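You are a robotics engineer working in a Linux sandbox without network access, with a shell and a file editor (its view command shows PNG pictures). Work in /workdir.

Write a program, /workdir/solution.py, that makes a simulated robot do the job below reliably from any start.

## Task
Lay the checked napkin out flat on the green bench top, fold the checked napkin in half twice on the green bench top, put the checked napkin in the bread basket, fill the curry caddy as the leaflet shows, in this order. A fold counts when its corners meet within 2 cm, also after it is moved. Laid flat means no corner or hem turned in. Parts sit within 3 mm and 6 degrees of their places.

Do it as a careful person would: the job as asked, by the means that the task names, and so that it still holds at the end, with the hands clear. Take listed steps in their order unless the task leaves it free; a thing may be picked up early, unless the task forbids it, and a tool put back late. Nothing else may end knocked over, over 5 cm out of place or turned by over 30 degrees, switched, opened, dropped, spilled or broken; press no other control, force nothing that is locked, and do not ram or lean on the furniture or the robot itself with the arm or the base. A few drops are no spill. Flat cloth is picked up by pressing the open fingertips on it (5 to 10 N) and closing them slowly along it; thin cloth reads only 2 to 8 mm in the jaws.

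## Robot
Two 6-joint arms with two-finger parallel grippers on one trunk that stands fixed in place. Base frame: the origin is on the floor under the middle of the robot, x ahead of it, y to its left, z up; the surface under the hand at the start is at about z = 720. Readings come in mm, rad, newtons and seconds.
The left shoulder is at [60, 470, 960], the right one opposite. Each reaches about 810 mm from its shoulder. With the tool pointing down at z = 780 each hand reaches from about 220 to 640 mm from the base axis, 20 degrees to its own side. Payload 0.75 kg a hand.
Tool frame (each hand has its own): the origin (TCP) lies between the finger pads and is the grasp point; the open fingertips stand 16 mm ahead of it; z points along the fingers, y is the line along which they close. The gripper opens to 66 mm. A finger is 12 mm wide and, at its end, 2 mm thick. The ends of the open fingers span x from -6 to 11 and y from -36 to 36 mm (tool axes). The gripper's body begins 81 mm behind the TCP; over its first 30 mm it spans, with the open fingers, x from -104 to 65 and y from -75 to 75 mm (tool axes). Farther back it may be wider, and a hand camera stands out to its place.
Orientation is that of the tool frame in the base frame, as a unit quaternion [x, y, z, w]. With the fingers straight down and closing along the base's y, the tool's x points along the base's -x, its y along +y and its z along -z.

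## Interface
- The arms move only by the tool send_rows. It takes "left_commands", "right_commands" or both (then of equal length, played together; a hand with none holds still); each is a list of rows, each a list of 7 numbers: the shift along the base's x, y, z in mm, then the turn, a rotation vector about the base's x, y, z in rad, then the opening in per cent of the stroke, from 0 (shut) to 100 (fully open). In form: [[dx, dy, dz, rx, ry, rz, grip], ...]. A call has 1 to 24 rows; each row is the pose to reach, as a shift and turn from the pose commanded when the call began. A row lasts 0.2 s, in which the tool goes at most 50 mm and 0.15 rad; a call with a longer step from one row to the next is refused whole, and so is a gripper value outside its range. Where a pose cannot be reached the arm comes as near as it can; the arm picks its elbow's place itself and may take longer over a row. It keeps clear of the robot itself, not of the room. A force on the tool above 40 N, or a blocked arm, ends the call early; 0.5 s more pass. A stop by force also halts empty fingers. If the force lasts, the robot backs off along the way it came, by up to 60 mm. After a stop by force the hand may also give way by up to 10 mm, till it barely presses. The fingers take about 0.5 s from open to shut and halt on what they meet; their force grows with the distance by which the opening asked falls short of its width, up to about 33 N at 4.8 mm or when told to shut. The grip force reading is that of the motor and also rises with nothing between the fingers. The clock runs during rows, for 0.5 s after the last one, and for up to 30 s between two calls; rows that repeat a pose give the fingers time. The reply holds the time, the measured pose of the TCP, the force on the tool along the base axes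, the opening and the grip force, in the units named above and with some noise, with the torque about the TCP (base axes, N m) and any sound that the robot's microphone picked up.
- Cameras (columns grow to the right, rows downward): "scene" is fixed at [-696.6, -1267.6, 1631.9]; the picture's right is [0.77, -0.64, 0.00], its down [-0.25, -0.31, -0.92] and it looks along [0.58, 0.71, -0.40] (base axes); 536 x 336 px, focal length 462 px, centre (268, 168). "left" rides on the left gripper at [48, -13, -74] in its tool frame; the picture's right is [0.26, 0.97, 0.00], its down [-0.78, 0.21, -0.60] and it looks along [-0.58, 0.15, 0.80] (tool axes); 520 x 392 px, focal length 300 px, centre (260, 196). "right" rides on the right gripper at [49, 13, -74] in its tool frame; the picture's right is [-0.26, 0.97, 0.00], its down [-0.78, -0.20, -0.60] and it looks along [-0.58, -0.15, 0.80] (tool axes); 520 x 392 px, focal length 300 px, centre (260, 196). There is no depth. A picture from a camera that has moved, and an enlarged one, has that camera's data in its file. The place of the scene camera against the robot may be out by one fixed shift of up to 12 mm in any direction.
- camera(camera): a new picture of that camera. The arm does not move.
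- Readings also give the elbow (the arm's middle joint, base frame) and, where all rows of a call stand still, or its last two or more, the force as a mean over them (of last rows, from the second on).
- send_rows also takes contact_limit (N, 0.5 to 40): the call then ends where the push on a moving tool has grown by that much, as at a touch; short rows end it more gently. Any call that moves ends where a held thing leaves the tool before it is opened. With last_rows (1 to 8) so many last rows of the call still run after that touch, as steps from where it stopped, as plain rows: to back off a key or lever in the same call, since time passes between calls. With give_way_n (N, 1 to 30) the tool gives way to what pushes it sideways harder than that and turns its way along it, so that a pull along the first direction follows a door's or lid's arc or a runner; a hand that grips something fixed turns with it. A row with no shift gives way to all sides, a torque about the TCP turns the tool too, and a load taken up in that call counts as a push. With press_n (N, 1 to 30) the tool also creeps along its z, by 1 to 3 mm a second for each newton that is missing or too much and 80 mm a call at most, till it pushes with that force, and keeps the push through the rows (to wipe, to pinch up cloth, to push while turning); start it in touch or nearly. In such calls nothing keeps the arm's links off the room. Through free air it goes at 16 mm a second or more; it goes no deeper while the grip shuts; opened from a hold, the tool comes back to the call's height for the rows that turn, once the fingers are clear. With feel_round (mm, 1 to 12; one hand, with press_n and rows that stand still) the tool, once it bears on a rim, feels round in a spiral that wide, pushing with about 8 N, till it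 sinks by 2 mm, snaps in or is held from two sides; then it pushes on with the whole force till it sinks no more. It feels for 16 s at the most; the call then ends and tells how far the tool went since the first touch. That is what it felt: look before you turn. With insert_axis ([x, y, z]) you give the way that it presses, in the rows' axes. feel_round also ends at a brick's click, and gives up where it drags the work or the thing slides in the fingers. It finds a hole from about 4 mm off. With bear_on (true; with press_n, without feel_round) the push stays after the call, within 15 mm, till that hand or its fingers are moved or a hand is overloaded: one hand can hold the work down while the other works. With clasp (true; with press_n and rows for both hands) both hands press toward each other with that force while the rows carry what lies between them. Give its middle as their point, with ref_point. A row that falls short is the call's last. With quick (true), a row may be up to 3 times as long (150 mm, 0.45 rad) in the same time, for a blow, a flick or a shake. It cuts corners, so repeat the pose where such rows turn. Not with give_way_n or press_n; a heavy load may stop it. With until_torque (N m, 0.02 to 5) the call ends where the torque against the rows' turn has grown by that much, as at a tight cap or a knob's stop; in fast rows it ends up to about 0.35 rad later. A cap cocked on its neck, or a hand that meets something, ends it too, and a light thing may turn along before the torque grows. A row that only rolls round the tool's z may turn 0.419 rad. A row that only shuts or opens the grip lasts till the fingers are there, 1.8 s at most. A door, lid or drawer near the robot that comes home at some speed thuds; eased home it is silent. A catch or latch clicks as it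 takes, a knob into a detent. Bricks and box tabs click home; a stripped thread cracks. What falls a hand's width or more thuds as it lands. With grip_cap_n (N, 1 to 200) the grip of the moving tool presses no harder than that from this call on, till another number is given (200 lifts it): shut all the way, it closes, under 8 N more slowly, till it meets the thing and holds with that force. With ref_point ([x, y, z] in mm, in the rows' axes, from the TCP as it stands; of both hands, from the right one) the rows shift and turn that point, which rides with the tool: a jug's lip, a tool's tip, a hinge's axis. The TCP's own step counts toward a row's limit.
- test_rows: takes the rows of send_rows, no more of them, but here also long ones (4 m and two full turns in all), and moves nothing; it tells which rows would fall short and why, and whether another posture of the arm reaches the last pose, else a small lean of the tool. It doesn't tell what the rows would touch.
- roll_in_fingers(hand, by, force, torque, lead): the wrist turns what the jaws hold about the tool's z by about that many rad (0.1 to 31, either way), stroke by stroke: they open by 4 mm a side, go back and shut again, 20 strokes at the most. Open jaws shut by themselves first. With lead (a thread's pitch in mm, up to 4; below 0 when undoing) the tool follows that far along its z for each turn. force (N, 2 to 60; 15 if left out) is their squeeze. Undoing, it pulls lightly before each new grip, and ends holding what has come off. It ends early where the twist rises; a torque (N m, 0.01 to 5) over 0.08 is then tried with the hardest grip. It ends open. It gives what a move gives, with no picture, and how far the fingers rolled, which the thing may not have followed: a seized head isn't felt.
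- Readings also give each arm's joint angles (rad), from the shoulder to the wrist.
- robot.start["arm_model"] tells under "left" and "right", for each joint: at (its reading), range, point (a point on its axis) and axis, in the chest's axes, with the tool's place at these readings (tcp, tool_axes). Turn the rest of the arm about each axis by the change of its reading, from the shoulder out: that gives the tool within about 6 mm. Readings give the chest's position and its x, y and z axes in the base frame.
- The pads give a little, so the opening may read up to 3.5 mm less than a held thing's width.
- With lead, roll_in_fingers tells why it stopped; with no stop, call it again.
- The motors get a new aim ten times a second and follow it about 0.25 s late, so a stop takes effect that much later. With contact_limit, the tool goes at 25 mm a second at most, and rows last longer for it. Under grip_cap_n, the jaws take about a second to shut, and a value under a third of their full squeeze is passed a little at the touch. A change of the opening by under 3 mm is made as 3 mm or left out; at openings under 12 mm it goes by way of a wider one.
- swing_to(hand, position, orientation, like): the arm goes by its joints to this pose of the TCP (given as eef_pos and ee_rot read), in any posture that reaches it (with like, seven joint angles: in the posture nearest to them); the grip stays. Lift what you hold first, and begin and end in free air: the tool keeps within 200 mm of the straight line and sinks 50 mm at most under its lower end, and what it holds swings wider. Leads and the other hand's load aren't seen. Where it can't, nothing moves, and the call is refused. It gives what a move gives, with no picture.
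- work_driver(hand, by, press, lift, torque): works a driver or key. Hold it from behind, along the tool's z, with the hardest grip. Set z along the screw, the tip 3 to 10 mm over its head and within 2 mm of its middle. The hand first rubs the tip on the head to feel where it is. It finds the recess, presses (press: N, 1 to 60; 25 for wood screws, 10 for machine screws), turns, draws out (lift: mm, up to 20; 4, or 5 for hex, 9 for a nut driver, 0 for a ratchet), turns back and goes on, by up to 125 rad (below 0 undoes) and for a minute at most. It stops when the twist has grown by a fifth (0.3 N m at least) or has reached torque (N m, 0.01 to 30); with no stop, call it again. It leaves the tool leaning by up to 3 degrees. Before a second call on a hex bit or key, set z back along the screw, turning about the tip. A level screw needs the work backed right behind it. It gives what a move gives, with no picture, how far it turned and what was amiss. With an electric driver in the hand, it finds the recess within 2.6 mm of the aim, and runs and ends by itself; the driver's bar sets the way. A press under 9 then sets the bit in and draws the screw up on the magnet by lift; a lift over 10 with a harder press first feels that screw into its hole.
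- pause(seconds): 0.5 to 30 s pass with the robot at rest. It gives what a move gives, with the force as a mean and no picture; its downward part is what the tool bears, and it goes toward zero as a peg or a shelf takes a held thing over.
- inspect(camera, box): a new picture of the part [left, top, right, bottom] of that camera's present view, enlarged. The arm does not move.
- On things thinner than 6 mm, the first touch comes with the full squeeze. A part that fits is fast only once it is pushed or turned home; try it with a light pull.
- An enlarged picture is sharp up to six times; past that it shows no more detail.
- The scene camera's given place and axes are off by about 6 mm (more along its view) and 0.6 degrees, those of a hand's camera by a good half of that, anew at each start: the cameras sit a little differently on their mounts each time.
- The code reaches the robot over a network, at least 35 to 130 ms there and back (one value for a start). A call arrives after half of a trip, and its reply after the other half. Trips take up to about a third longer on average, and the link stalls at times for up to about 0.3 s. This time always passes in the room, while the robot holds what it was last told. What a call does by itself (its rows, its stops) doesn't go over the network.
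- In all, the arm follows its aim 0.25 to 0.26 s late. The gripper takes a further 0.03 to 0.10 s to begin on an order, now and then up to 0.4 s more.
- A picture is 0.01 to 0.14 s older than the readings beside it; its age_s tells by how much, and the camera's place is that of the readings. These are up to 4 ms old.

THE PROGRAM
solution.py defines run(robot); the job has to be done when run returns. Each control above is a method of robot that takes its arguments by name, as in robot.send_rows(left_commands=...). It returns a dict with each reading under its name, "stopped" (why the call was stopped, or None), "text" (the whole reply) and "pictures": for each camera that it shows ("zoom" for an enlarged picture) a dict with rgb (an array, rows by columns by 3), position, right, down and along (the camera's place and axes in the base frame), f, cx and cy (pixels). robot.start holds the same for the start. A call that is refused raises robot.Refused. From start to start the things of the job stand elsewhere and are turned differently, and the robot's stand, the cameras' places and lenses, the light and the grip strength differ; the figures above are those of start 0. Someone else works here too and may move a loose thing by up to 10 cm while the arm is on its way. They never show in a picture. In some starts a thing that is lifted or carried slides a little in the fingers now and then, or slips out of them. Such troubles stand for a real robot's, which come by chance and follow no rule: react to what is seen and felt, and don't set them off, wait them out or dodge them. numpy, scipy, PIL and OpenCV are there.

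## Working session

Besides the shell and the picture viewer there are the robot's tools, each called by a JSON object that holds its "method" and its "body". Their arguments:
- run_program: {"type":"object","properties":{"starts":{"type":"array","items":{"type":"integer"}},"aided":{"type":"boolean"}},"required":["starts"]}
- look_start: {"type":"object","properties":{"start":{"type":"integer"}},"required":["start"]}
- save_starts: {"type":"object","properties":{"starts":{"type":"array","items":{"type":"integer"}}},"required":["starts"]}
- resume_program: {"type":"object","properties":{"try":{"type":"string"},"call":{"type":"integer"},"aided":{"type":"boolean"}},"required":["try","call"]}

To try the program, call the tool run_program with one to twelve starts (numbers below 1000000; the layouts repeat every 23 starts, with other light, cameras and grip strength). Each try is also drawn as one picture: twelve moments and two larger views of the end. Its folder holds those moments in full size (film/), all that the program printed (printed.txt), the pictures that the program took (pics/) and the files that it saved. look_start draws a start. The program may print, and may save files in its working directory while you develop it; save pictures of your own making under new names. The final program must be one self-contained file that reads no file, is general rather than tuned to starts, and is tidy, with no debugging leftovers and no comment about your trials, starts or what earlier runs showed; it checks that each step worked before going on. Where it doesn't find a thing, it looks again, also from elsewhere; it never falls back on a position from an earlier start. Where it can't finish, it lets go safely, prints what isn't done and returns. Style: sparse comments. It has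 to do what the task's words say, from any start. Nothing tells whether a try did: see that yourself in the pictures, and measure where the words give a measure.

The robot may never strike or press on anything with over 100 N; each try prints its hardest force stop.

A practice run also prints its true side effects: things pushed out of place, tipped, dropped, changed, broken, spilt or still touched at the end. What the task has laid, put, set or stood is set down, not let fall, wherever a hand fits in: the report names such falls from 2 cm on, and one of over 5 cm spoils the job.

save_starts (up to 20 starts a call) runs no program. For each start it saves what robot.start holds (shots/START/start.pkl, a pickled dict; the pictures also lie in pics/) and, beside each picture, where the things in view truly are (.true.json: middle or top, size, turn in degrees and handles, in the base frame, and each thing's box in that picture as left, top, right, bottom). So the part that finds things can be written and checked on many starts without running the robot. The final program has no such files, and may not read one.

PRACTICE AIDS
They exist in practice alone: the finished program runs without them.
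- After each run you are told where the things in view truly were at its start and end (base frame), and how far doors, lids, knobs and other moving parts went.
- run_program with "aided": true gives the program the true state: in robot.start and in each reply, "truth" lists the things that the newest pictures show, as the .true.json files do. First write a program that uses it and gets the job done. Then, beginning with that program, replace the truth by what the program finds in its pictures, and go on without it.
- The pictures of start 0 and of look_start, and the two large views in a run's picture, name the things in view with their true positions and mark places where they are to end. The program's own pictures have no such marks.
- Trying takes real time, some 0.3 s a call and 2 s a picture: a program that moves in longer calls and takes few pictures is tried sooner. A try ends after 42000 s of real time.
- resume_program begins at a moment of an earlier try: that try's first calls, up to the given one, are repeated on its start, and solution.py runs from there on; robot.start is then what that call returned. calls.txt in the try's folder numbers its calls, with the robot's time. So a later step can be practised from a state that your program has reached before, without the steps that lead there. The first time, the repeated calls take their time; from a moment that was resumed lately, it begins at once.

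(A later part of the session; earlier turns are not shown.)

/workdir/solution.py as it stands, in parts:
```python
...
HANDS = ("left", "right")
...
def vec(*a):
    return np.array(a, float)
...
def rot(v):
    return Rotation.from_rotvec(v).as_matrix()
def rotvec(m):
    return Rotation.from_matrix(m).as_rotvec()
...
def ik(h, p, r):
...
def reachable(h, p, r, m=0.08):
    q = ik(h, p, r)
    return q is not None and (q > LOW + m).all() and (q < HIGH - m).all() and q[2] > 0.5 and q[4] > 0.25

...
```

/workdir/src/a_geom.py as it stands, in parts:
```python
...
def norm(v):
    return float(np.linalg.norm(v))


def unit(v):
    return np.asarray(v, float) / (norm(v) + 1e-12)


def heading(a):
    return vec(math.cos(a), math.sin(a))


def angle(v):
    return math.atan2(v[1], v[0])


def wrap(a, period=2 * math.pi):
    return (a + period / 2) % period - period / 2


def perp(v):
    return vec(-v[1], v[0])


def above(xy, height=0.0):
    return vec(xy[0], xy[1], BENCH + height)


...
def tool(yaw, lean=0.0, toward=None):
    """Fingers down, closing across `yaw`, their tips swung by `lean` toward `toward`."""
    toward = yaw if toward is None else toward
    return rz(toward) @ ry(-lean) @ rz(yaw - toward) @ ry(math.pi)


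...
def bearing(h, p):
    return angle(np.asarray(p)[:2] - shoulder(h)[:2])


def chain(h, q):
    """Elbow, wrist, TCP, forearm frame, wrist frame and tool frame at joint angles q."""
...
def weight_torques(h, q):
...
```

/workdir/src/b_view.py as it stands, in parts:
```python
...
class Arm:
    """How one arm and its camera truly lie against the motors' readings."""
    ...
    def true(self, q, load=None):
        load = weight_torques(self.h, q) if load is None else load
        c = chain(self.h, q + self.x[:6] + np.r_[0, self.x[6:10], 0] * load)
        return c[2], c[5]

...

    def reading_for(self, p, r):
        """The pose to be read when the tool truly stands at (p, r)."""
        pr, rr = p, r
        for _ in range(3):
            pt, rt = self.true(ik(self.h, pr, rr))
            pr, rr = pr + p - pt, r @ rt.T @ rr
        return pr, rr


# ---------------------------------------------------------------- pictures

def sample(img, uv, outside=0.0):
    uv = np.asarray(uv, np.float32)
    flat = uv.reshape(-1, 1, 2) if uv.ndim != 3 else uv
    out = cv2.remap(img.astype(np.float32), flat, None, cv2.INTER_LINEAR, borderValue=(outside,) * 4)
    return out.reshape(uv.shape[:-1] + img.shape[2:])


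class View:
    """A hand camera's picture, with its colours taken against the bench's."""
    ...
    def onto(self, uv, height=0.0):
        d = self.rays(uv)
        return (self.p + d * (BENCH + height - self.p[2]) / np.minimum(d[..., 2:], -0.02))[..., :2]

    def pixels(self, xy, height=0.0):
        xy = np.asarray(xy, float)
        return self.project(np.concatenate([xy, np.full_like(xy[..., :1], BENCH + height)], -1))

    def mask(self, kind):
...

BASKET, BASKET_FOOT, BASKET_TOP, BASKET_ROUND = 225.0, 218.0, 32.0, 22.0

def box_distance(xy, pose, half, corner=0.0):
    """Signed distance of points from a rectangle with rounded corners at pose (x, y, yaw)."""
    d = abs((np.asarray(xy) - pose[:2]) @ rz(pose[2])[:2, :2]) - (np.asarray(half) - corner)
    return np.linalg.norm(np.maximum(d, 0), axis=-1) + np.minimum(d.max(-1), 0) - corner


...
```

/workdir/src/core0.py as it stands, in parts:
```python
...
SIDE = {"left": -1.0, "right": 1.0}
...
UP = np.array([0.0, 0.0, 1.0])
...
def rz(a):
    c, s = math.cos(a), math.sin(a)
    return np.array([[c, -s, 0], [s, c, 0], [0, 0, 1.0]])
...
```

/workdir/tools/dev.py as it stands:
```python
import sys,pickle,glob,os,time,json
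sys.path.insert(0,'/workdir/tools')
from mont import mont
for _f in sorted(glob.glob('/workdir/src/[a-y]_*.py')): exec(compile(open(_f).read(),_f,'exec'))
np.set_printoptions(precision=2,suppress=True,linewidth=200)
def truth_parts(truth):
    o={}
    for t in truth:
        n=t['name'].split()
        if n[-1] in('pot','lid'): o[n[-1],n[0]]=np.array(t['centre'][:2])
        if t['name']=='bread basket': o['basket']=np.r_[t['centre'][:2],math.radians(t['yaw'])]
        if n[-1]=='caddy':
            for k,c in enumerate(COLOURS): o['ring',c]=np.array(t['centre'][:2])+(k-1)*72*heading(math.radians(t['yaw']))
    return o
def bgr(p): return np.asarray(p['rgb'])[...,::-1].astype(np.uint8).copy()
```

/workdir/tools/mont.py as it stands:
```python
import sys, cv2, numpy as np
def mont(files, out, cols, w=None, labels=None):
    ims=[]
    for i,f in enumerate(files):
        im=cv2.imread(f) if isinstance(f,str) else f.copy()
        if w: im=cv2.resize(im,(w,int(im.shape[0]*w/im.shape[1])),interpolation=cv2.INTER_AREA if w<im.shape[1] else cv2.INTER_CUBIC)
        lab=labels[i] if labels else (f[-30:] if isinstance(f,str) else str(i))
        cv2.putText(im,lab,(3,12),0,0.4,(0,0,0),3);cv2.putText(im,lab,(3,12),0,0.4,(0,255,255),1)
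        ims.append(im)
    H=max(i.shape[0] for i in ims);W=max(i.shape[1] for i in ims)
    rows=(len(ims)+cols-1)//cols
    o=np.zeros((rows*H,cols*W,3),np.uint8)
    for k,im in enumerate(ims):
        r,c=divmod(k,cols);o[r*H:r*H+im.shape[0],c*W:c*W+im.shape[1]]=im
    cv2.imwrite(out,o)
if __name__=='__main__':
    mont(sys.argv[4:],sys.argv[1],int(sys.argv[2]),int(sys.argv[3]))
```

```bash
cd /workdir && python3 - <<'E'
s=open('src/b_view.py').read()
a=s.index('    def reading_for'); b=s.index('# ---------------------------------------------------------------- pictures')
s=s[:a]+'''    def reading_for(self, tip, r):
        """The joint readings at which the fingertips truly stand at this pose."""
        q = ik(self.h, tip - TIP * r[:, 2], r)
        return q - self.x[:6] - np.r_[0, self.x[6:10], 0] * weight_torques(self.h, q)


'''+s[b:]
s=s.replace("BASKET, BASKET_FOOT, BASKET_TOP, BASKET_ROUND = 225.0, 218.0, 32.0, 22.0","BASKET, BASKET_FOOT, BASKET_TOP, BASKET_ROUND = 229.8, 215.5, 29.5, 23.0")
open('src/b_view.py','w').write(s)
E
cat > src/c_rig.py <<'E'


# ---------------------------------------------------------------- moving the hands

STROKE = 66.0
# how far each joint trails its aim through friction
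TRAIL = np.radians([0.33, 0.38, 0.25, 0.3, 0.2, 0.2])


class Rig:
    """Moves the fingertips to true poses. A pose is (tip, rotation); openings are in mm."""

    def __init__(self, robot):
        self.robot = robot
        self.read = robot.start
        self.arms = {h: Arm(h) for h in HANDS}
        self.grip = {h: STROKE for h in HANDS}
        self.way = {h: np.zeros(6) for h in HANDS}
        self.tint = {h: None for h in HANDS}

    def joints(self, h):
        r = Rotation.from_quat(self.read[h + "_ee_rot"]).as_matrix()
        return ik(h, np.asarray(self.read[h + "_eef_pos"], float), r)

    def pose(self, h):
        p, r = self.arms[h].true(self.joints(h))
        return p + TIP * r[:, 2], r

    def opening(self, h):
        return self.read[h + "_opening"]

    def look(self, h, box=None):
        reply = self.robot.camera(camera=h) if box is None else self.robot.inspect(camera=h, box=box)
        view = View(self.arms[h], next(iter(reply["pictures"].values())), self.tint[h])
        if box is None:
            self.tint[h] = view.tint
        return view

    def send(self, rows, **options):
        self.read = self.robot.send_rows(**{h + "_commands": r for h, r in rows.items()}, **options)
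        for h, r in rows.items():
            self.grip[h] = r[-1][6] * STROKE / 100
        return not self.read["stopped"] and "out of reach" not in self.read["text"]

    def set_grip(self, openings, rows=1, **options):
        """Opens or shuts the hands in place, evenly over so many rows."""
        return self.send({h: [[0.0] * 6 + [float(g)] for g in np.linspace(self.grip[h], to, rows + 1)[1:] * 100 / STROKE]
                          for h, to in openings.items()}, **options)

    def follow(self, paths, **options):
        """Plays a list of (tip, rotation, opening) for each hand, one a row."""
        for first in range(0, len(next(iter(paths.values()))), 24):
            rows = {}
            for h, path in paths.items():
                q = self.joints(h)
                start = chain(h, q + TRAIL * self.way[h])
                rows[h] = []
                last = np.zeros(6)
                for tip, r, opening in path[first:first + 24]:
                    to = self.arms[h].reading_for(tip, r)
                    self.way[h] = np.clip(self.way[h] + (to - q) / 0.001, -1, 1)
                    q = to
                    aim = chain(h, q + TRAIL * self.way[h])
                    step = np.r_[aim[2] - start[2], rotvec(aim[5] @ start[5].T)] - last
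                    last = last + step / max(1.0, norm(step[:3]) / 49.5, norm(step[3:]) / 0.148)
                    rows[h].append([*map(float, last), float(np.clip(opening * 100 / STROKE, 0, 100))])
            if not self.send(rows, **options):
                return False
        return True

    def move(self, goals, step=44.0, turn=0.13, **options):
        """Takes each hand through its list of poses; a third item is the opening to reach."""
        paths = {h: [] for h in goals}
        at = {h: (*self.pose(h), self.grip[h]) for h in goals}
        for leg in zip(*goals.values()):
            to = {h: (*g, at[h][2])[:3] for h, g in zip(goals, leg)}
            spin = {h: rotvec(to[h][1] @ at[h][1].T) for h in goals}
            count = math.ceil(max(max((norm(to[h][0] - at[h][0] - TIP * (to[h][1] - at[h][1])[:, 2])) / step,
                                      norm(spin[h]) / turn, 0.1) for h in goals))
            for h in goals:
                (p0, r0, g0), (p1, _, g1) = at[h], to[h]
                paths[h] += [(p0 + (p1 - p0) * t, rot(spin[h] * t) @ r0, g0 + (g1 - g0) * t)
                             for t in np.arange(1, count + 1) / count]
            at = to
        return self.follow(paths, **options)

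    def go(self, h, *poses, **options):
        return self.move({h: poses}, **options)
E
cat > exp/common.py <<'E'

import sys, os, pickle, time
START = int(os.getcwd().split('start')[-1].split('_')[0]) if 'start' in os.getcwd() else -1
class Tee:
    def __init__(s): s.f=open('log.txt','w')
    def write(s,x): s.f.write(x); s.f.flush()
    def flush(s): pass
np.set_printoptions(precision=1,suppress=True,linewidth=200)
class Spy:
    def __init__(s,robot): s.r=robot; s.start=robot.start; s.Refused=robot.Refused; s.log=[]; s.n=0; s.tag=''; s.truth=robot.start.get('truth'); s.t=robot.start.get('time_s',0)
    def __getattr__(s,name):
        def call(**k):
            r=getattr(s.r,name)(**k); s.n+=1
            s.t=r.get('time_s',s.t)
            if r.get('truth'): s.truth=r['truth']
            for p in (r.get('pictures') or {}).values():
                p=dict(p); p.update(cam=k.get('camera'),truth=r.get('truth'),tag=s.tag,n=s.n,t=s.t); s.log.append(p)
            if name=='send_rows':
                extra=[l for l in r['text'].split('\n') if not l.startswith(('time_s','left_','right_','chest','left joints','right joints'))]
                if extra: print('   call',s.n,'t=%.1f'%s.t,extra)
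            return r
        return call
    def dump(s): pickle.dump(s.log,open('log.pkl','wb'))
def begin(robot):
    sys.stdout=Tee()
    g=Rig(Spy(robot))
    cal=pickle.load(open('/workdir/cal006.pkl','rb'))
    if START in cal:
        for h in HANDS: g.arms[h].x=cal[START][h]
    return g
SCENE={}
def nap(g,tag='',c=(420,50,830),r=290,quiet=False):
    g.robot.tag=tag
    if not SCENE: SCENE.update(g.robot.start['pictures']['scene'] if 'scene' in g.robot.start.get('pictures',{}) else g.robot.camera(camera='scene')['pictures']['scene'])
    p=SCENE
    X=vec(*c)-p['position']; z=X@p['along']; u=p['cx']+p['f']*(X@p['right'])/z; v=p['cy']+p['f']*(X@p['down'])/z; k=p['f']*r/z
    g.robot.inspect(camera='scene',box=[int(x) for x in (max(0,u-k*1.5),max(0,v-k),min(536,u+k*1.5),min(336,v+k))])
    for t in g.robot.truth:
        if 'own_corners' in t:
            C=np.array(t['own_corners'],float)
            print('NAP',tag,'call',g.robot.n,'t=%.0f'%g.robot.t,(C-vec(0,0,720)).astype(int).tolist(),t['lies_open'],t['top_z']-720, 'sides',np.linalg.norm(C-np.roll(C,-1,0),axis=1).round()); return C
def show(g,tag='',goal=None,hands=HANDS):
    for h in hands:
        p,r=g.pose(h)
        print(' ',tag,h[0],p-vec(0,0,720),'' if goal is None else 'err %s'%(p-goal[h]),'F',g.read.get(h+'_mean force',g.read[h+'_force']),'open',g.opening(h),g.read[h+'_grasp_force'])
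def snap(g,tag,hands=HANDS):
    g.robot.tag=tag
    return [g.look(h) for h in hands]
def can(h,tip,r): return reachable(h,tip-TIP*r[:,2],r)
E
cat > build.sh <<'E'
#!/bin/bash
# build.sh [exp file]: no argument = final program
cd /workdir
if [ -z "$1" ]; then cat src/[a-z]_*.py > solution.py; else cat src/[a-y]_*.py exp/common.py exp/$1.py > solution.py; fi
python3 -m py_compile solution.py && wc -l solution.py
E
chmod +x build.sh
python3 - <<'E'
import pickle,json,glob
for s in range(12):
    L=pickle.load(open(f'/workdir/runs/006_start{s}/log.pkl','rb'))
    T={}
    for p in L:
        for t in p['truth'] or []: T[t['name']]=t
    n=[t for t in T.values() if 'own_corners' in t][0]
    print(s,[[int(c[0]),int(c[1]),int(c[2]-720)] for c in n['own_corners']],'bask',T['bread basket']['centre'][:2],T['bread basket']['yaw'],[(k[:1]+k[-3:],int(t['centre'][0]),int(t['centre'][1])) for k,t in T.items() if k[-3:] in('pot','lid','ddy') and t['centre'][1]<330])
E
```

```text
0 [[197, 65, 11], [293, 20, 1], [413, 67, 8], [273, 223, 23]] bask [432.0, -257.0] -83.0 [('ypot', 288, 315), ('ylid', 296, 229)]
1 [[390, 54, 1], [454, -44, 1], [602, -44, 1], [570, 167, 1]] bask [425.0, -248.0] -69.0 [('ylid', 291, 274), ('rpot', 423, 189)]
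2 [[310, 75, 1], [386, 5, 0], [525, 5, 1], [408, 103, 14]] bask [484.0, -252.0] -122.0 [('rpot', 372, 245)]
3 [[296, 25, 3], [348, -69, 1], [495, -57, 1], [352, 89, 1]] bask [477.0, -330.0] -125.0 [('ylid', 245, 219), ('rpot', 337, 211)]
4 [[331, 49, 1], [405, -35, 1], [536, -22, 1], [422, 104, 2]] bask [416.0, -272.0] -80.0 [('ylid', 291, 159), ('rpot', 381, 294), ('glid', 284, 303)]
5 [[236, 118, 1], [254, -22, 1], [392, -21, 1], [351, 187, 1]] bask [413.0, -223.0] -81.0 [('ypot', 275, 240)]
6 [[345, 138, 11], [345, 9, 1], [443, -32, 1], [492, 137, 31]] bask [441.0, -190.0] -71.0 [('rpot', 348, 224)]
7 [[304, 88, 1], [358, -7, 1], [472, 5, 1], [349, 89, 9]] bask [369.0, -233.0] -68.0 [('cddy', 571, 270), ('ylid', 293, 161), ('rpot', 383, 233), ('glid', 243, 301)]
8 [[354, 78, 1], [396, -33, 5], [544, -14, 1], [531, 199, 1]] bask [385.0, -232.0] -89.0 [('cddy', 571, 323), ('rpot', 409, 266), ('glid', 320, 309), ('ylid', 327, 208)]
9 [[346, 93, 1], [414, -16, 1], [519, 15, 1], [438, 212, 1]] bask [529.0, -328.0] -121.0 [('ypot', 577, 269), ('ylid', 379, 166), ('rpot', 393, 257), ('rlid', 309, 306)]
10 [[378, 92, 5], [399, -36, 1], [522, -16, 1], [476, 213, 18]] bask [521.0, -205.0] -56.0 [('cddy', 507, 327), ('ylid', 280, 109), ('rlid', 385, 225)]
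11 [[355, 129, 1], [367, 1, 3], [521, -20, 1], [516, 198, 1]] bask [445.0, -289.0] -78.0 [('cddy', 565, 319), ('ylid', 251, 254), ('rpot', 362, 237)]
```

```bash
cd /workdir && cat >> exp/common.py <<'E'
def truth_things(g):
    L=pickle.load(open(f'/workdir/runs/006_start{START}/log.pkl','rb')); T={}
    for p in L:
        for t in p['truth'] or []: T[t['name']]=t
    return T
def best_centre(g):
    P=[]
    for k,t in truth_things(g).items():
        c=np.array(t['centre'][:2])
        if k[-3:] in('pot','lid'): P+=list(c+25*TURN[::4])
        elif k[-3:] in('ket','ddy'):
            hx,hy=(112,112) if k[-3:]=='ket' else (110,38)
            for u in np.linspace(-1,1,12):
                for d in ((u*hx,hy),(u*hx,-hy),(hx,u*hy),(-hx,u*hy)): P.append(c+rz(math.radians(t['yaw']))[:2,:2]@d)
    P=np.array(P)
    return max(((x,y) for x in range(410,470,10) for y in range(-40,130,5)),key=lambda c:min(25,box_distance(P,vec(*c,0),150).min())-0.02*abs(c[1]-30)-0.02*(c[0]-410))
def pose_for(h,xy,ridge,extra=0.0,flip=False):
    yaw=bearing(h,xy)+wrap(ridge-bearing(h,xy),math.pi)
    for lean in np.arange(extra,0.8,0.05):
        r=tool(yaw+math.pi*flip,lean,yaw)
        if can(h,above(xy),r) and can(h,above(xy,70),r): return r
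def fix(h,tip,yaw):
    for lean in np.arange(0,0.9,0.04):
        r=tool(yaw,lean,bearing(h,tip))
        if can(h,tip,r): return tip,r
    print('cannot reach',h,tip); return tip,r
def yaw_of(r): return angle(r[:,1])-math.pi/2
def pinch(g,spots,width=38,press=6,tag='pinch',rows=5):
    hs=list(spots)
    g.move({h:[(above(xy,90),r,width),(above(xy,45),r),(above(xy,22),r)] for h,(xy,r) in spots.items()})
    g.move({h:[(above(xy,8),r)]*2 for h,(xy,r) in spots.items()})
    show(g,tag+' low',{h:above(spots[h][0],8) for h in hs},hs)
    g.set_grip({h:width for h in hs},6,press_n=press)
    show(g,tag+' touch',{h:above(spots[h][0],0) for h in hs},hs); snap(g,tag+' touch',hs)
    R=[[0.]*6+[x/.66] for x in np.linspace(width,14,rows+1)[1:]]+[[0.]*7]
    g.send({h:R for h in hs},press_n=press)
    for h in hs: g.way[h]=np.sign(g.arms[h].reading_for(above(spots[h][0]),spots[h][1])-g.arms[h].reading_for(above(spots[h][0],10),spots[h][1]))*vec(0,1,1,0,1,0)
    show(g,tag+' shut',{h:above(spots[h][0],0) for h in hs},hs)
    g.move({h:[(above(xy,30),r)] for h,(xy,r) in spots.items()},step=15)
    show(g,tag+' up',None,hs); snap(g,tag+' up',hs)
    return all(g.opening(h)>0.8 for h in hs)
def overview(g,c,tag):
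    g.move({'left':[(vec(280,250,1000),tool(-0.3)),(vec(265,183,1244)-vec(3,8,15),tool(-.09,.31,-1.93),66)],'right':[(vec(330,-150,950),tool(0.5)),(vec(300,-300,1000),tool(0.5),66)]})
    return snap(g,tag,['left'])[0]
E
cat > exp/e4.py <<'E'
def spot_near(view,corner,h,width,variant):
    X,Y=np.meshgrid(np.arange(-80,81.),np.arange(-80,81.),indexing='ij')
    m=sample(view.mask('napkin'),view.pixels(corner[:2]+np.dstack([X,Y]),6))>0.5
    m=cv2.morphologyEx(m.astype(np.uint8),cv2.MORPH_CLOSE,np.ones((5,5),np.uint8))
    d=cv2.distanceTransform(m,cv2.DIST_L2,3)
    near=(m>0)&(np.hypot(X,Y)<45); inward=angle(vec(X[near].mean(),Y[near].mean()))
    best=None
    for ridge in np.arange(0,math.pi,0.1):
        off=perp(heading(ridge))*width/2
        val=np.minimum(ndimage.shift(d,off,order=1),ndimage.shift(d,-off,order=1))
        cost=np.where((val>=4)&(d>5),np.hypot(X,Y),999)+12*abs(wrap(ridge-inward-variant*math.pi/2,math.pi))
        i=np.unravel_index(cost.argmin(),cost.shape); xy=corner[:2]+vec(X[i],Y[i])
        r=pose_for(h,xy,ridge)
        if r is not None and (best is None or cost[i]<best[0]): best=cost[i],xy,r,ridge
    print('spot',h,corner,best[1],'ridge-inward',math.degrees(wrap(best[3]-inward,math.pi)),'lean',math.degrees(math.acos(-best[2][2,2])))
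    return best[1],best[2]
def lay(g,ends,yaws,back,length,extra=25):
    """ends: final xy for each hand; back: direction in which the cloth trails"""
    def at(d,z): return {h:fix(h,above(ends[h]+back*d,z),yaws[h]) for h in ends}
    P=[at(length+extra+20,length+15),at(length+extra-20,length-20),at((length+extra)/2,length*0.42),at(extra,22),at(0,6)]
    g.move({h:[p[h] for p in P[:1]] for h in ends},step=30)
    nap(g,'before lay')
    g.move({h:[p[h] for p in P[1:]] for h in ends},step=25)
    show(g,'laid',{h:above(ends[h],6) for h in ends},list(ends)); nap(g,'laid'); snap(g,'laid',list(ends))
    g.set_grip({h:40 for h in ends},2)
    g.move({h:[(g.pose(h)[0]+UP*70,g.pose(h)[1])] for h in ends},step=25)
    snap(g,'released',list(ends))
    return nap(g,'released')
def run(robot):
    g=begin(robot)
    try: body(g)
    finally: g.robot.dump()
def body(g):
    c=vec(*best_centre(g)); print('centre',c)
    v=overview(g,c,'heap'); C=nap(g,'heap')
    spots={h:spot_near(v,C[i],h,34,START%2) for h,i in (('left',3),('right',2))}
    g.move({h:[(above(xy,150),r,34)] for h,(xy,r) in spots.items()})
    if not pinch(g,spots,34): return
    nap(g,'pinched')
    yaws={h:yaw_of(spots[h][1]) for h in HANDS}
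    def pair(x,half,z): return {h:[fix(h,vec(x,c[1]-SIDE[h]*half,720+z),yaws[h])] for h in HANDS}
    g.move(pair(480,105,200),step=30); g.move(pair(470,105,330),step=30); nap(g,'hang')
    for half in (112,120,127,134,141):
        g.move({h:p*3 for h,p in pair(470,half,330).items()}); g.set_grip({h:0 for h in HANDS},2); show(g,'stretch%d'%half); C=nap(g,'stretch')
        gap=norm(g.pose('left')[0]-g.pose('right')[0]); print('   gap',gap)
        if g.read['right_mean force'][1]-g.read['left_mean force'][1]>16: break
    half=gap/2
    C=lay(g,{h:c+vec(-130,-SIDE[h]*half) for h in HANDS},yaws,vec(1,0),270)
    overview(g,c,'flat')
    if np.linalg.norm(C-np.roll(C,-1,0),axis=1).min()<250: return
    u=unit((C[0]+C[1]-C[2]-C[3])[:2]); mid=C.mean(0)[:2]; w=perp(u)
    spots={h:(mid-SIDE[h]*w*130,pose_for(h,mid-SIDE[h]*w*130,angle(w))) for h in HANDS}
    g.move({h:[(above(xy,150),r,38)] for h,(xy,r) in spots.items()})
    if not pinch(g,spots,38,tag='fold1'): return
    nap(g,'fold1 pinched')
    yaws={h:yaw_of(spots[h][1]) for h in HANDS}
    g.move({h:[(above(xy,175),r)] for h,(xy,r) in spots.items()},step=25)
    C=lay(g,{h:vec(310,c[1]-SIDE[h]*130) for h in HANDS},yaws,vec(1,0),150)
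    overview(g,c,'fold1')
    h='left'; m=C.mean(0)[:2]; w=unit((C[0]+C[3]-C[1]-C[2])[:2]); u=-perp(w); xy=m-75*u
    spots={h:(xy,pose_for(h,xy,angle(u)))}
    g.move({h:[(above(xy,150),r,44)] for h,(xy,r) in spots.items()})
    if not pinch(g,spots,44,tag='fold2'): return
    nap(g,'fold2 pinched')
    g.move({h:[(above(xy,175),r)] for h,(xy,r) in spots.items()},step=25)
    C=lay(g,{h:xy+w*60},{h:yaw_of(spots[h][1])},-w,150)
    overview(g,c,'fold2')
E
./build.sh e4
```

```text
734 solution.py
```

{"method": "run_program", "body": {"starts": [5,8,11,10,3,2], "aided": true}}

```text
start 5: the program crashed; ended at 0 s after 0 calls; force stops 0; side effects: none; picture: runs/007_start5/film.png
truly, at the start (base frame, mm): checked napkin middle [328.0, 62.0, 741.0], its own corners [[236.0, 118.0, 721.0], [254.0, -22.0, 721.0], [392.0, -21.0, 721.0], [351.0, 187.0, 721.0]], 29% lying open; green bench top top [490.0, 63.0, 720.0], turned -90.0 degrees; roti basket top [413.0, -223.0, 724.0], turned -81.0 degrees; curry caddy middle [385.0, 378.0, 732.0], turned -90.0 degrees; yellow dhal pot middle [275.0, 240.0, 741.0], turned -90.0 degrees; yellow pot lid middle [217.0, 379.0, 732.0], turned -152.0 degrees; red curry pot middle [476.0, 339.0, 741.0], turned -140.0 degrees; red pot lid middle [254.0, 577.0, 732.0], turned 66.0 degrees; green chutney pot middle [354.0, 544.0, 741.0], turned 106.0 degrees; green pot lid middle [239.0, 472.0, 732.0], turned 26.0 degrees; bread basket middle [413.0, -223.0, 737.0], turned -81.0 degrees; leaflet middle [690.0, 278.0, 853.0], turned -90.0 degrees
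truly, at the end (base frame, mm): checked napkin middle [328.0, 62.0, 741.0], its own corners [[236.0, 118.0, 721.0], [254.0, -22.0, 721.0], [392.0, -21.0, 721.0], [351.0, 187.0, 721.0]], 29% lying open; green bench top top [490.0, 63.0, 720.0], turned -90.0 degrees; roti basket top [413.0, -223.0, 724.0], turned -81.0 degrees; curry caddy middle [385.0, 378.0, 732.0], turned -90.0 degrees; yellow dhal pot middle [275.0, 240.0, 741.0], turned -90.0 degrees; yellow pot lid middle [217.0, 379.0, 732.0], turned -152.0 degrees; red curry pot middle [476.0, 339.0, 741.0], turned -140.0 degrees; red pot lid middle [254.0, 577.0, 732.0], turned 66.0 degrees; green chutney pot middle [354.0, 544.0, 741.0], turned 106.0 degrees; green pot lid middle [239.0, 472.0, 732.0], turned 26.0 degrees; bread basket middle [413.0, -223.0, 737.0], turned -81.0 degrees; leaflet middle [690.0, 278.0, 853.0], turned -90.0 degrees
Traceback (most recent call last):
  File "solution.py", line 698, in run
    try: body(g)
         ~~~~^^^
  File "solution.py", line 701, in body
    c=vec(*best_centre(g)); print('centre',c)
           ~~~~~~~~~~~^^^
  File "solution.py", line 632, in best_centre
    c=np.array(t['centre'][:2])
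               ~^^^^^^^^^^
KeyError: 'centre'

start 8: the program crashed; ended at 0 s after 0 calls; force stops 0; side effects: none; picture: runs/007_start8/film.png
truly, at the start (base frame, mm): checked napkin middle [462.0, 57.0, 739.0], its own corners [[354.0, 78.0, 721.0], [396.0, -33.0, 725.0], [544.0, -14.0, 721.0], [531.0, 199.0, 721.0]], 28% lying open; green bench top top [590.0, 63.0, 720.0], turned -90.0 degrees; roti basket top [385.0, -232.0, 724.0], turned -89.0 degrees; curry caddy middle [571.0, 323.0, 732.0], turned 23.0 degrees; yellow dhal pot middle [394.0, 492.0, 741.0], turned 61.0 degrees; red curry pot middle [409.0, 266.0, 741.0], turned -93.0 degrees; red pot lid middle [306.0, 451.0, 732.0], turned 118.0 degrees; green chutney pot middle [590.0, 476.0, 741.0], turned -163.0 degrees; green pot lid middle [320.0, 309.0, 732.0], turned 76.0 degrees; bread basket middle [385.0, -232.0, 737.0], turned -89.0 degrees
truly, at the end (base frame, mm): checked napkin middle [462.0, 57.0, 739.0], its own corners [[354.0, 78.0, 721.0], [396.0, -33.0, 725.0], [544.0, -14.0, 721.0], [531.0, 199.0, 721.0]], 28% lying open; green bench top top [590.0, 63.0, 720.0], turned -90.0 degrees; roti basket top [385.0, -232.0, 724.0], turned -89.0 degrees; curry caddy middle [571.0, 323.0, 732.0], turned 23.0 degrees; yellow dhal pot middle [394.0, 492.0, 741.0], turned 61.0 degrees; red curry pot middle [409.0, 266.0, 741.0], turned -93.0 degrees; red pot lid middle [306.0, 451.0, 732.0], turned 118.0 degrees; green chutney pot middle [590.0, 476.0, 741.0], turned -163.0 degrees; green pot lid middle [320.0, 309.0, 732.0], turned 76.0 degrees; bread basket middle [385.0, -232.0, 737.0], turned -89.0 degrees
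Traceback (most recent call last):
  File "solution.py", line 698, in run
    try: body(g)
         ~~~~^^^
  File "solution.py", line 701, in body
    c=vec(*best_centre(g)); print('centre',c)
           ~~~~~~~~~~~^^^
  File "solution.py", line 632, in best_centre
    c=np.array(t['centre'][:2])
               ~^^^^^^^^^^
KeyError: 'centre'

start 11: the program crashed; ended at 0 s after 0 calls; force stops 0; side effects: none; picture: runs/007_start11/film.png
truly, at the start (base frame, mm): checked napkin middle [441.0, 77.0, 740.0], its own corners [[355.0, 129.0, 721.0], [367.0, 1.0, 723.0], [521.0, -20.0, 721.0], [516.0, 198.0, 721.0]], 27% lying open; green bench top top [540.0, 63.0, 720.0], turned -90.0 degrees; roti basket top [445.0, -289.0, 724.0], turned -78.0 degrees; curry caddy middle [565.0, 319.0, 732.0], turned 59.0 degrees; yellow dhal pot middle [393.0, 512.0, 741.0], turned 108.0 degrees; yellow pot lid middle [251.0, 254.0, 732.0], turned -99.0 degrees; red curry pot middle [362.0, 237.0, 741.0], turned -79.0 degrees; red pot lid middle [256.0, 578.0, 732.0], turned 130.0 degrees; green chutney pot middle [379.0, 373.0, 741.0], turned 36.0 degrees; green pot lid middle [240.0, 426.0, 732.0], turned -177.0 degrees; bread basket middle [445.0, -289.0, 737.0], turned -78.0 degrees
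truly, at the end (base frame, mm): checked napkin middle [441.0, 77.0, 740.0], its own corners [[355.0, 129.0, 721.0], [367.0, 1.0, 723.0], [521.0, -20.0, 721.0], [516.0, 198.0, 721.0]], 27% lying open; green bench top top [540.0, 63.0, 720.0], turned -90.0 degrees; roti basket top [445.0, -289.0, 724.0], turned -78.0 degrees; curry caddy middle [565.0, 319.0, 732.0], turned 59.0 degrees; yellow dhal pot middle [393.0, 512.0, 741.0], turned 108.0 degrees; yellow pot lid middle [251.0, 254.0, 732.0], turned -99.0 degrees; red curry pot middle [362.0, 237.0, 741.0], turned -79.0 degrees; red pot lid middle [256.0, 578.0, 732.0], turned 130.0 degrees; green chutney pot middle [379.0, 373.0, 741.0], turned 36.0 degrees; green pot lid middle [240.0, 426.0, 732.0], turned -177.0 degrees; bread basket middle [445.0, -289.0, 737.0], turned -78.0 degrees
Traceback (most recent call last):
  File "solution.py", line 698, in run
    try: body(g)
         ~~~~^^^
  File "solution.py", line 701, in body
    c=vec(*best_centre(g)); print('centre',c)
           ~~~~~~~~~~~^^^
  File "solution.py", line 632, in best_centre
    c=np.array(t['centre'][:2])
               ~^^^^^^^^^^
KeyError: 'centre'

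start 10: the program crashed; ended at 0 s after 0 calls; force stops 0; side effects: none; picture: runs/007_start10/film.png
truly, at the start (base frame, mm): checked napkin middle [444.0, 55.0, 739.0], its own corners [[378.0, 92.0, 725.0], [399.0, -36.0, 721.0], [522.0, -16.0, 721.0], [476.0, 213.0, 738.0]], 26% lying open; green bench top top [590.0, 63.0, 720.0], turned -90.0 degrees; roti basket top [521.0, -205.0, 724.0], turned -56.0 degrees; curry caddy middle [507.0, 327.0, 732.0], turned -92.0 degrees; yellow dhal pot middle [356.0, 362.0, 741.0], turned -79.0 degrees; yellow pot lid middle [280.0, 109.0, 732.0], turned 7.0 degrees; red curry pot middle [387.0, 446.0, 741.0], turned -147.0 degrees; red pot lid middle [385.0, 225.0, 732.0], turned 159.0 degrees; green chutney pot middle [311.0, 576.0, 741.0], turned -25.0 degrees; green pot lid middle [485.0, 525.0, 732.0], turned -61.0 degrees; bread basket middle [521.0, -205.0, 737.0], turned -56.0 degrees
truly, at the end (base frame, mm): checked napkin middle [444.0, 55.0, 739.0], its own corners [[378.0, 92.0, 725.0], [399.0, -36.0, 721.0], [522.0, -16.0, 721.0], [476.0, 213.0, 738.0]], 26% lying open; green bench top top [590.0, 63.0, 720.0], turned -90.0 degrees; roti basket top [521.0, -205.0, 724.0], turned -56.0 degrees; curry caddy middle [507.0, 327.0, 732.0], turned -92.0 degrees; yellow dhal pot middle [356.0, 362.0, 741.0], turned -79.0 degrees; yellow pot lid middle [280.0, 109.0, 732.0], turned 7.0 degrees; red curry pot middle [387.0, 446.0, 741.0], turned -147.0 degrees; red pot lid middle [385.0, 225.0, 732.0], turned 159.0 degrees; green chutney pot middle [311.0, 576.0, 741.0], turned -25.0 degrees; green pot lid middle [485.0, 525.0, 732.0], turned -61.0 degrees; bread basket middle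 [521.0, -205.0, 737.0], turned -56.0 degrees
Traceback (most recent call last):
  File "solution.py", line 698, in run
    try: body(g)
         ~~~~^^^
  File "solution.py", line 701, in body
    c=vec(*best_centre(g)); print('centre',c)
           ~~~~~~~~~~~^^^
  File "solution.py", line 632, in best_centre
    c=np.array(t['centre'][:2])
               ~^^^^^^^^^^
KeyError: 'centre'

start 3: the program crashed; ended at 0 s after 0 calls; force stops 0; side effects: none; picture: runs/007_start3/film.png
truly, at the start (base frame, mm): checked napkin middle [385.0, 3.0, 742.0], its own corners [[296.0, 25.0, 723.0], [348.0, -69.0, 721.0], [495.0, -57.0, 721.0], [352.0, 89.0, 721.0]], 22% lying open; green bench top top [540.0, 63.0, 720.0], turned -90.0 degrees; roti basket top [477.0, -330.0, 724.0], turned -125.0 degrees; curry caddy middle [522.0, 393.0, 732.0], turned 159.0 degrees; yellow dhal pot middle [313.0, 364.0, 741.0], turned -73.0 degrees; yellow pot lid middle [245.0, 219.0, 732.0], turned 65.0 degrees; red curry pot middle [337.0, 211.0, 741.0], turned -99.0 degrees; red pot lid middle [245.0, 440.0, 732.0], turned 0.0 degrees; green chutney pot middle [433.0, 548.0, 741.0], turned -120.0 degrees; green pot lid middle [314.0, 539.0, 732.0], turned 134.0 degrees; leaflet middle [770.0, 332.0, 853.0], turned -90.0 degrees
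truly, at the end (base frame, mm): checked napkin middle [385.0, 3.0, 742.0], its own corners [[296.0, 25.0, 723.0], [348.0, -69.0, 721.0], [495.0, -57.0, 721.0], [352.0, 89.0, 721.0]], 22% lying open; green bench top top [540.0, 63.0, 720.0], turned -90.0 degrees; roti basket top [477.0, -330.0, 724.0], turned -125.0 degrees; curry caddy middle [522.0, 393.0, 732.0], turned 159.0 degrees; yellow dhal pot middle [313.0, 364.0, 741.0], turned -73.0 degrees; yellow pot lid middle [245.0, 219.0, 732.0], turned 65.0 degrees; red curry pot middle [337.0, 211.0, 741.0], turned -99.0 degrees; red pot lid middle [245.0, 440.0, 732.0], turned 0.0 degrees; green chutney pot middle [433.0, 548.0, 741.0], turned -120.0 degrees; green pot lid middle [314.0, 539.0, 732.0], turned 134.0 degrees; leaflet middle [770.0, 332.0, 853.0], turned -90.0 degrees
Traceback (most recent call last):
  File "solution.py", line 698, in run
    try: body(g)
         ~~~~^^^
  File "solution.py", line 701, in body
    c=vec(*best_centre(g)); print('centre',c)
           ~~~~~~~~~~~^^^
  File "solution.py", line 632, in best_centre
    c=np.array(t['centre'][:2])
               ~^^^^^^^^^^
KeyError: 'centre'

start 2: the program crashed; ended at 0 s after 0 calls; force stops 0; side effects: none; picture: runs/007_start2/film.png
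truly, at the start (base frame, mm): checked napkin middle [413.0, 53.0, 741.0], its own corners [[310.0, 75.0, 721.0], [386.0, 5.0, 720.0], [525.0, 5.0, 721.0], [408.0, 103.0, 734.0]], 21% lying open; green bench top top [540.0, 113.0, 720.0], turned -90.0 degrees; roti basket top [484.0, -252.0, 724.0], turned -122.0 degrees; curry caddy middle [513.0, 512.0, 732.0], turned -1.0 degrees; yellow dhal pot middle [266.0, 585.0, 741.0], turned 102.0 degrees; yellow pot lid middle [543.0, 352.0, 732.0], turned -40.0 degrees; red curry pot middle [372.0, 245.0, 741.0], turned -47.0 degrees; red pot lid middle [266.0, 352.0, 732.0], turned 79.0 degrees; green chutney pot middle [330.0, 497.0, 741.0], turned 140.0 degrees; green pot lid middle [243.0, 464.0, 732.0], turned -87.0 degrees; bread basket middle [484.0, -252.0, 737.0], turned -122.0 degrees
truly, at the end (base frame, mm): checked napkin middle [413.0, 53.0, 741.0], its own corners [[310.0, 75.0, 721.0], [386.0, 5.0, 720.0], [525.0, 5.0, 721.0], [408.0, 103.0, 734.0]], 21% lying open; green bench top top [540.0, 113.0, 720.0], turned -90.0 degrees; roti basket top [484.0, -252.0, 724.0], turned -122.0 degrees; curry caddy middle [513.0, 512.0, 732.0], turned -1.0 degrees; yellow dhal pot middle [266.0, 585.0, 741.0], turned 102.0 degrees; yellow pot lid middle [543.0, 352.0, 732.0], turned -40.0 degrees; red curry pot middle [372.0, 245.0, 741.0], turned -47.0 degrees; red pot lid middle [266.0, 352.0, 732.0], turned 79.0 degrees; green chutney pot middle [330.0, 497.0, 741.0], turned 140.0 degrees; green pot lid middle [243.0, 464.0, 732.0], turned -87.0 degrees; bread basket middle [484.0, -252.0, 737.0], turned -122.0 degrees
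Traceback (most recent call last):
  File "solution.py", line 698, in run
    try: body(g)
         ~~~~^^^
  File "solution.py", line 701, in body
    c=vec(*best_centre(g)); print('centre',c)
           ~~~~~~~~~~~^^^
  File "solution.py", line 632, in best_centre
    c=np.array(t['centre'][:2])
               ~^^^^^^^^^^
KeyError: 'centre'
```

```bash
cd /workdir && cat > tools/mock.py <<'E'
# dry run of solution.py against a kinematic stand-in (catches crashes, refusals, unreachable rows)
import sys,os,runpy,copy
sys.path.insert(0,'/workdir/tools')
from dev import *
S=int(sys.argv[1]); d=f'/tmp/mock_start{S}'; os.makedirs(d,exist_ok=True); os.chdir(d)
L=pickle.load(open(f'/workdir/runs/006_start{S}/log.pkl','rb')); cal=pickle.load(open('/workdir/cal006.pkl','rb'))[S]
arms={h:Arm(h) for h in HANDS}
for h in HANDS: arms[h].x=cal[h]
srcs=[(View(arms[p['cam']],p),p) for p in L if p['cam']!='scene' and p['f']<301]
class Robot:
    class Refused(Exception): pass
    def __init__(s):
        s.start=pickle.load(open(f'/workdir/shots/{S}/start.pkl','rb'))
        s.truth=copy.deepcopy(L[-1]['truth']); T={}
        for p in L:
            for t in p['truth'] or []: T[t['name']]=copy.deepcopy(t)
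        s.truth=list(T.values()); s.start['truth']=s.truth
        s.cmd={h:(np.array(s.start[h+'_eef_pos'],float),tool(0)) for h in HANDS}; s.g={h:66. for h in HANDS}; s.t=0; s.shut=0
    def reply(s,text=''):
        r=dict(time_s=s.t,stopped=None,text=text,truth=s.truth,pictures={})
        for h in HANDS:
            r.update({h+'_eef_pos':list(s.cmd[h][0]),h+'_ee_rot':list(Rotation.from_matrix(s.cmd[h][1]).as_quat()),h+'_force':[0,0,0],h+'_mean force':[0,0,0],h+'_moment':[0,0,0],h+'_opening':max(2.,s.g[h]),h+'_grasp_force':33.})
        return r
    def send_rows(s,**k):
        for h in HANDS:
            rows=k.get(h+'_commands')
            if rows is None: continue
            R=np.array(rows,float); assert 1<=len(R)<=24 and R.shape[1]==7 and np.isfinite(R).all()
            D=np.diff(np.vstack([np.zeros(6),R[:,:6]]),axis=0); m=3 if k.get('quick') else 1
            assert np.linalg.norm(D[:,:3],axis=1).max()<=50*m and np.linalg.norm(D[:,3:],axis=1).max()<=.15*m+.002 and R[:,6].min()>=0 and R[:,6].max()<=100,R
            p0,r0=s.cmd[h]
            for row in R:
                p,r=p0+row[:3],rot(row[3:6])@r0
                if not reachable(h,p,r,0.33): print('MOCK near limit',h,p,ik(h,p,r),file=sys.stderr)
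            if k.get('press_n'): p=p.copy(); p[2]=736
            if R[-1,6]>20 and s.g[h]<1:
                for t in s.truth:
                    if 'own_corners' in t: t['own_corners']=[[280,200,721],[280,-100,721],[580,-100,721],[580,200,721]]
            s.cmd[h]=p,r; s.g[h]=R[-1,6]*.66; n=len(R)
        s.t+=n*.2+.5
        return s.reply()
    def pause(s,seconds): s.t+=seconds; return s.reply()
    def camera(s,camera): return s.inspect(camera,None)
    def inspect(s,camera,box):
        if camera=='scene': return dict(pictures={'scene':s.start['pictures']['scene']},truth=s.truth,stopped=None,text='')
        h=camera; p,r=s.cmd[h]; m=arms[h].mount; c=r@m[1]
        z=1 if box is None else 520/(box[2]-box[0]); b=box or [0,0]
        pic=dict(position=p+r@m[0],right=c[:,0],down=c[:,1],along=c[:,2],f=300.2*z,cx=(260-b[0])*z,cy=(196-b[1])*z,rgb=np.zeros((392,520,3),np.uint8))
        v=View(arms[h],pic); uv=np.dstack(np.meshgrid(np.arange(520.),np.arange(392.))); xy=v.onto(uv,8)
        w,q=min(srcs,key=lambda a:norm(a[0].p-v.p)+600*norm(a[0].r[:,2]-v.r[:,2]) if norm(a[0].p-v.p)<30 else 1000+norm(a[0].onto(vec(260,150))-xy[150,260])-a[0].p[2]*.7+900)
        pic['rgb']=np.asarray(q['rgb']) if norm(w.p-v.p)<25 and box is None else sample(np.asarray(q['rgb']),w.pixels(xy,8)).astype(np.uint8)
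        return dict(pictures={h if box is None else 'zoom':pic},truth=s.truth,stopped=None,text='')
r=Robot(); runpy.run_path('/workdir/solution.py')['run'](r); print('mock time',r.t,file=sys.stderr)
E
python3 - <<'E'
s=open('/workdir/exp/common.py').read()
s=s.replace("        c=np.array(t['centre'][:2])","        if 'centre' not in t: continue\n        c=np.array(t['centre'][:2])")
s+='''
def run(robot):
    g=begin(robot)
    try: body(g)
    except Exception:
        import traceback; traceback.print_exc(file=sys.stdout); print('EXCEPTION',file=sys.stderr)
    g.robot.dump()
'''
open('/workdir/exp/common.py','w').write(s)
s=open('/workdir/exp/e4.py').read()
a=s.index('def run(robot)'); b=s.index('def body')
open('/workdir/exp/e4.py','w').write(s[:a]+s[b:])
E
./build.sh e4; for s in 5 8 11 10 3 2; do python3 tools/mock.py $s 2>&1 | tail -5; grep -E "centre|spot|Error|cannot|line" /tmp/mock_start$s/log.txt; done
```

```text
738 solution.py
EXCEPTION
mock time 36.2
centre [460.  70.]
spot left [351. 187. 721.] [350. 172.] ridge-inward -87.4398172955855 lean 0.0
spot right [392. -21. 721.] [379.   2.] ridge-inward 87.73868781609801 lean 0.0
  File "/workdir/solution.py", line 672, in run
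  File "/workdir/solution.py", line 724, in body
    g.move({h:[(above(xy,150),r,38)] for h,(xy,r) in spots.items()})
  File "/workdir/solution.py", line 563, in move
ValueError: matmul: Input operand 0 does not have enough dimensions (has 0, gufunc core with signature (n?,k),(k,m?)->(n?,m?) requires 1)
EXCEPTION
mock time 36.800000000000004
centre [410.  30.]
spot left [531. 199. 721.] [537. 165.] ridge-inward 0.6133975835137573 lean 0.0
spot right [544. -14. 721.] [537. -10.] ridge-inward 49.065637839110806 lean 40.10704565915764
  File "/workdir/solution.py", line 672, in run
  File "/workdir/solution.py", line 724, in body
    g.move({h:[(above(xy,150),r,38)] for h,(xy,r) in spots.items()})
  File "/workdir/solution.py", line 563, in move
ValueError: matmul: Input operand 0 does not have enough dimensions (has 0, gufunc core with signature (n?,k),(k,m?)->(n?,m?) requires 1)
EXCEPTION
mock time 35.800000000000004
centre [410.  30.]
spot left [516. 198. 721.] [502. 146.] ridge-inward -88.37240080828019 lean 0.0
spot right [521. -20. 721.] [521. -20.] ridge-inward 88.20776179416502 lean 20.053522829578817
  File "/workdir/solution.py", line 672, in run
  File "/workdir/solution.py", line 724, in body
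    g.move({h:[(above(xy,150),r,38)] for h,(xy,r) in spots.items()})
  File "/workdir/solution.py", line 563, in move
ValueError: matmul: Input operand 0 does not have enough dimensions (has 0, gufunc core with signature (n?,k),(k,m?)->(n?,m?) requires 1)
EXCEPTION
mock time 36.2
centre [430.  75.]
spot left [476. 213. 738.] [499. 179.] ridge-inward 2.772482850363759 lean 0.0
spot right [522. -16. 721.] [529. -13.] ridge-inward -24.01854726215077 lean 28.64788975654117
  File "/workdir/solution.py", line 672, in run
  File "/workdir/solution.py", line 724, in body
    g.move({h:[(above(xy,150),r,38)] for h,(xy,r) in spots.items()})
  File "/workdir/solution.py", line 563, in move
ValueError: matmul: Input operand 0 does not have enough dimensions (has 0, gufunc core with signature (n?,k),(k,m?)->(n?,m?) requires 1)
MOCK near limit right [460.  -34.2 736. ] [ 0.8  1.2  0.7 -0.   1.2 -0.2]
MOCK near limit right [460.  -34.2 736. ] [ 0.8  1.2  0.7 -0.   1.2 -0.2]
MOCK near limit right [460.  -34.2 736. ] [ 0.8  1.2  0.7 -0.   1.2 -0.2]
EXCEPTION
mock time 40.4
centre [410.  10.]
spot left [352.  89. 721.] [355.  79.] ridge-inward -88.99531181183218 lean 0.0
spot right [495. -57. 721.] [464. -37.] ridge-inward 87.48792804567783 lean 2.8647889756540748
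  File "/workdir/solution.py", line 672, in run
  File "/workdir/solution.py", line 724, in body
    g.move({h:[(above(xy,150),r,38)] for h,(xy,r) in spots.items()})
  File "/workdir/solution.py", line 563, in move
ValueError: matmul: Input operand 0 does not have enough dimensions (has 0, gufunc core with signature (n?,k),(k,m?)->(n?,m?) requires 1)
MOCK near limit right [486.8  35.3 736. ] [ 1.   1.2  0.9 -1.   0.7  1.5]
MOCK near limit right [486.8  35.3 736. ] [ 1.   1.2  0.9 -1.   0.7  1.5]
MOCK near limit right [486.8  35.3 736. ] [ 1.   1.2  0.9 -1.   0.7  1.5]
EXCEPTION
mock time 36.400000000000006
centre [410.  60.]
spot left [408. 103. 734.] [408. 103.] ridge-inward -0.4365733716582309 lean 0.0
spot right [525.   5. 721.] [504.  26.] ridge-inward 29.06165325703339 lean 42.97183463481175
  File "/workdir/solution.py", line 672, in run
  File "/workdir/solution.py", line 724, in body
    g.move({h:[(above(xy,150),r,38)] for h,(xy,r) in spots.items()})
  File "/workdir/solution.py", line 563, in move
ValueError: matmul: Input operand 0 does not have enough dimensions (has 0, gufunc core with signature (n?,k),(k,m?)->(n?,m?) requires 1)
```

```bash
cd /workdir && sed -i 's/mid=C.mean(0)\[:2\]; w=perp(u)/mid=C.mean(0)[:2]; w=-perp(u)/; s/u=-perp(w); xy=m-75\*u/u=perp(w); xy=m+75*u/' exp/e4.py && ./build.sh e4; for s in 5 8 11 10 3 2; do python3 tools/mock.py $s 2>&1 | tail -3; grep -E "Error|cannot|line" /tmp/mock_start$s/log.txt; done
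```

```text
738 solution.py
mock time 77.40000000000002
mock time 77.80000000000003
mock time 77.00000000000001
mock time 77.40000000000002
MOCK near limit right [460.  -34.2 736. ] [ 0.8  1.2  0.7 -0.   1.2 -0.2]
MOCK near limit right [460.  -34.2 736. ] [ 0.8  1.2  0.7 -0.   1.2 -0.2]
mock time 81.80000000000003
MOCK near limit right [486.8  35.3 736. ] [ 1.   1.2  0.9 -1.   0.7  1.5]
MOCK near limit right [486.8  35.3 736. ] [ 1.   1.2  0.9 -1.   0.7  1.5]
mock time 77.60000000000002
```

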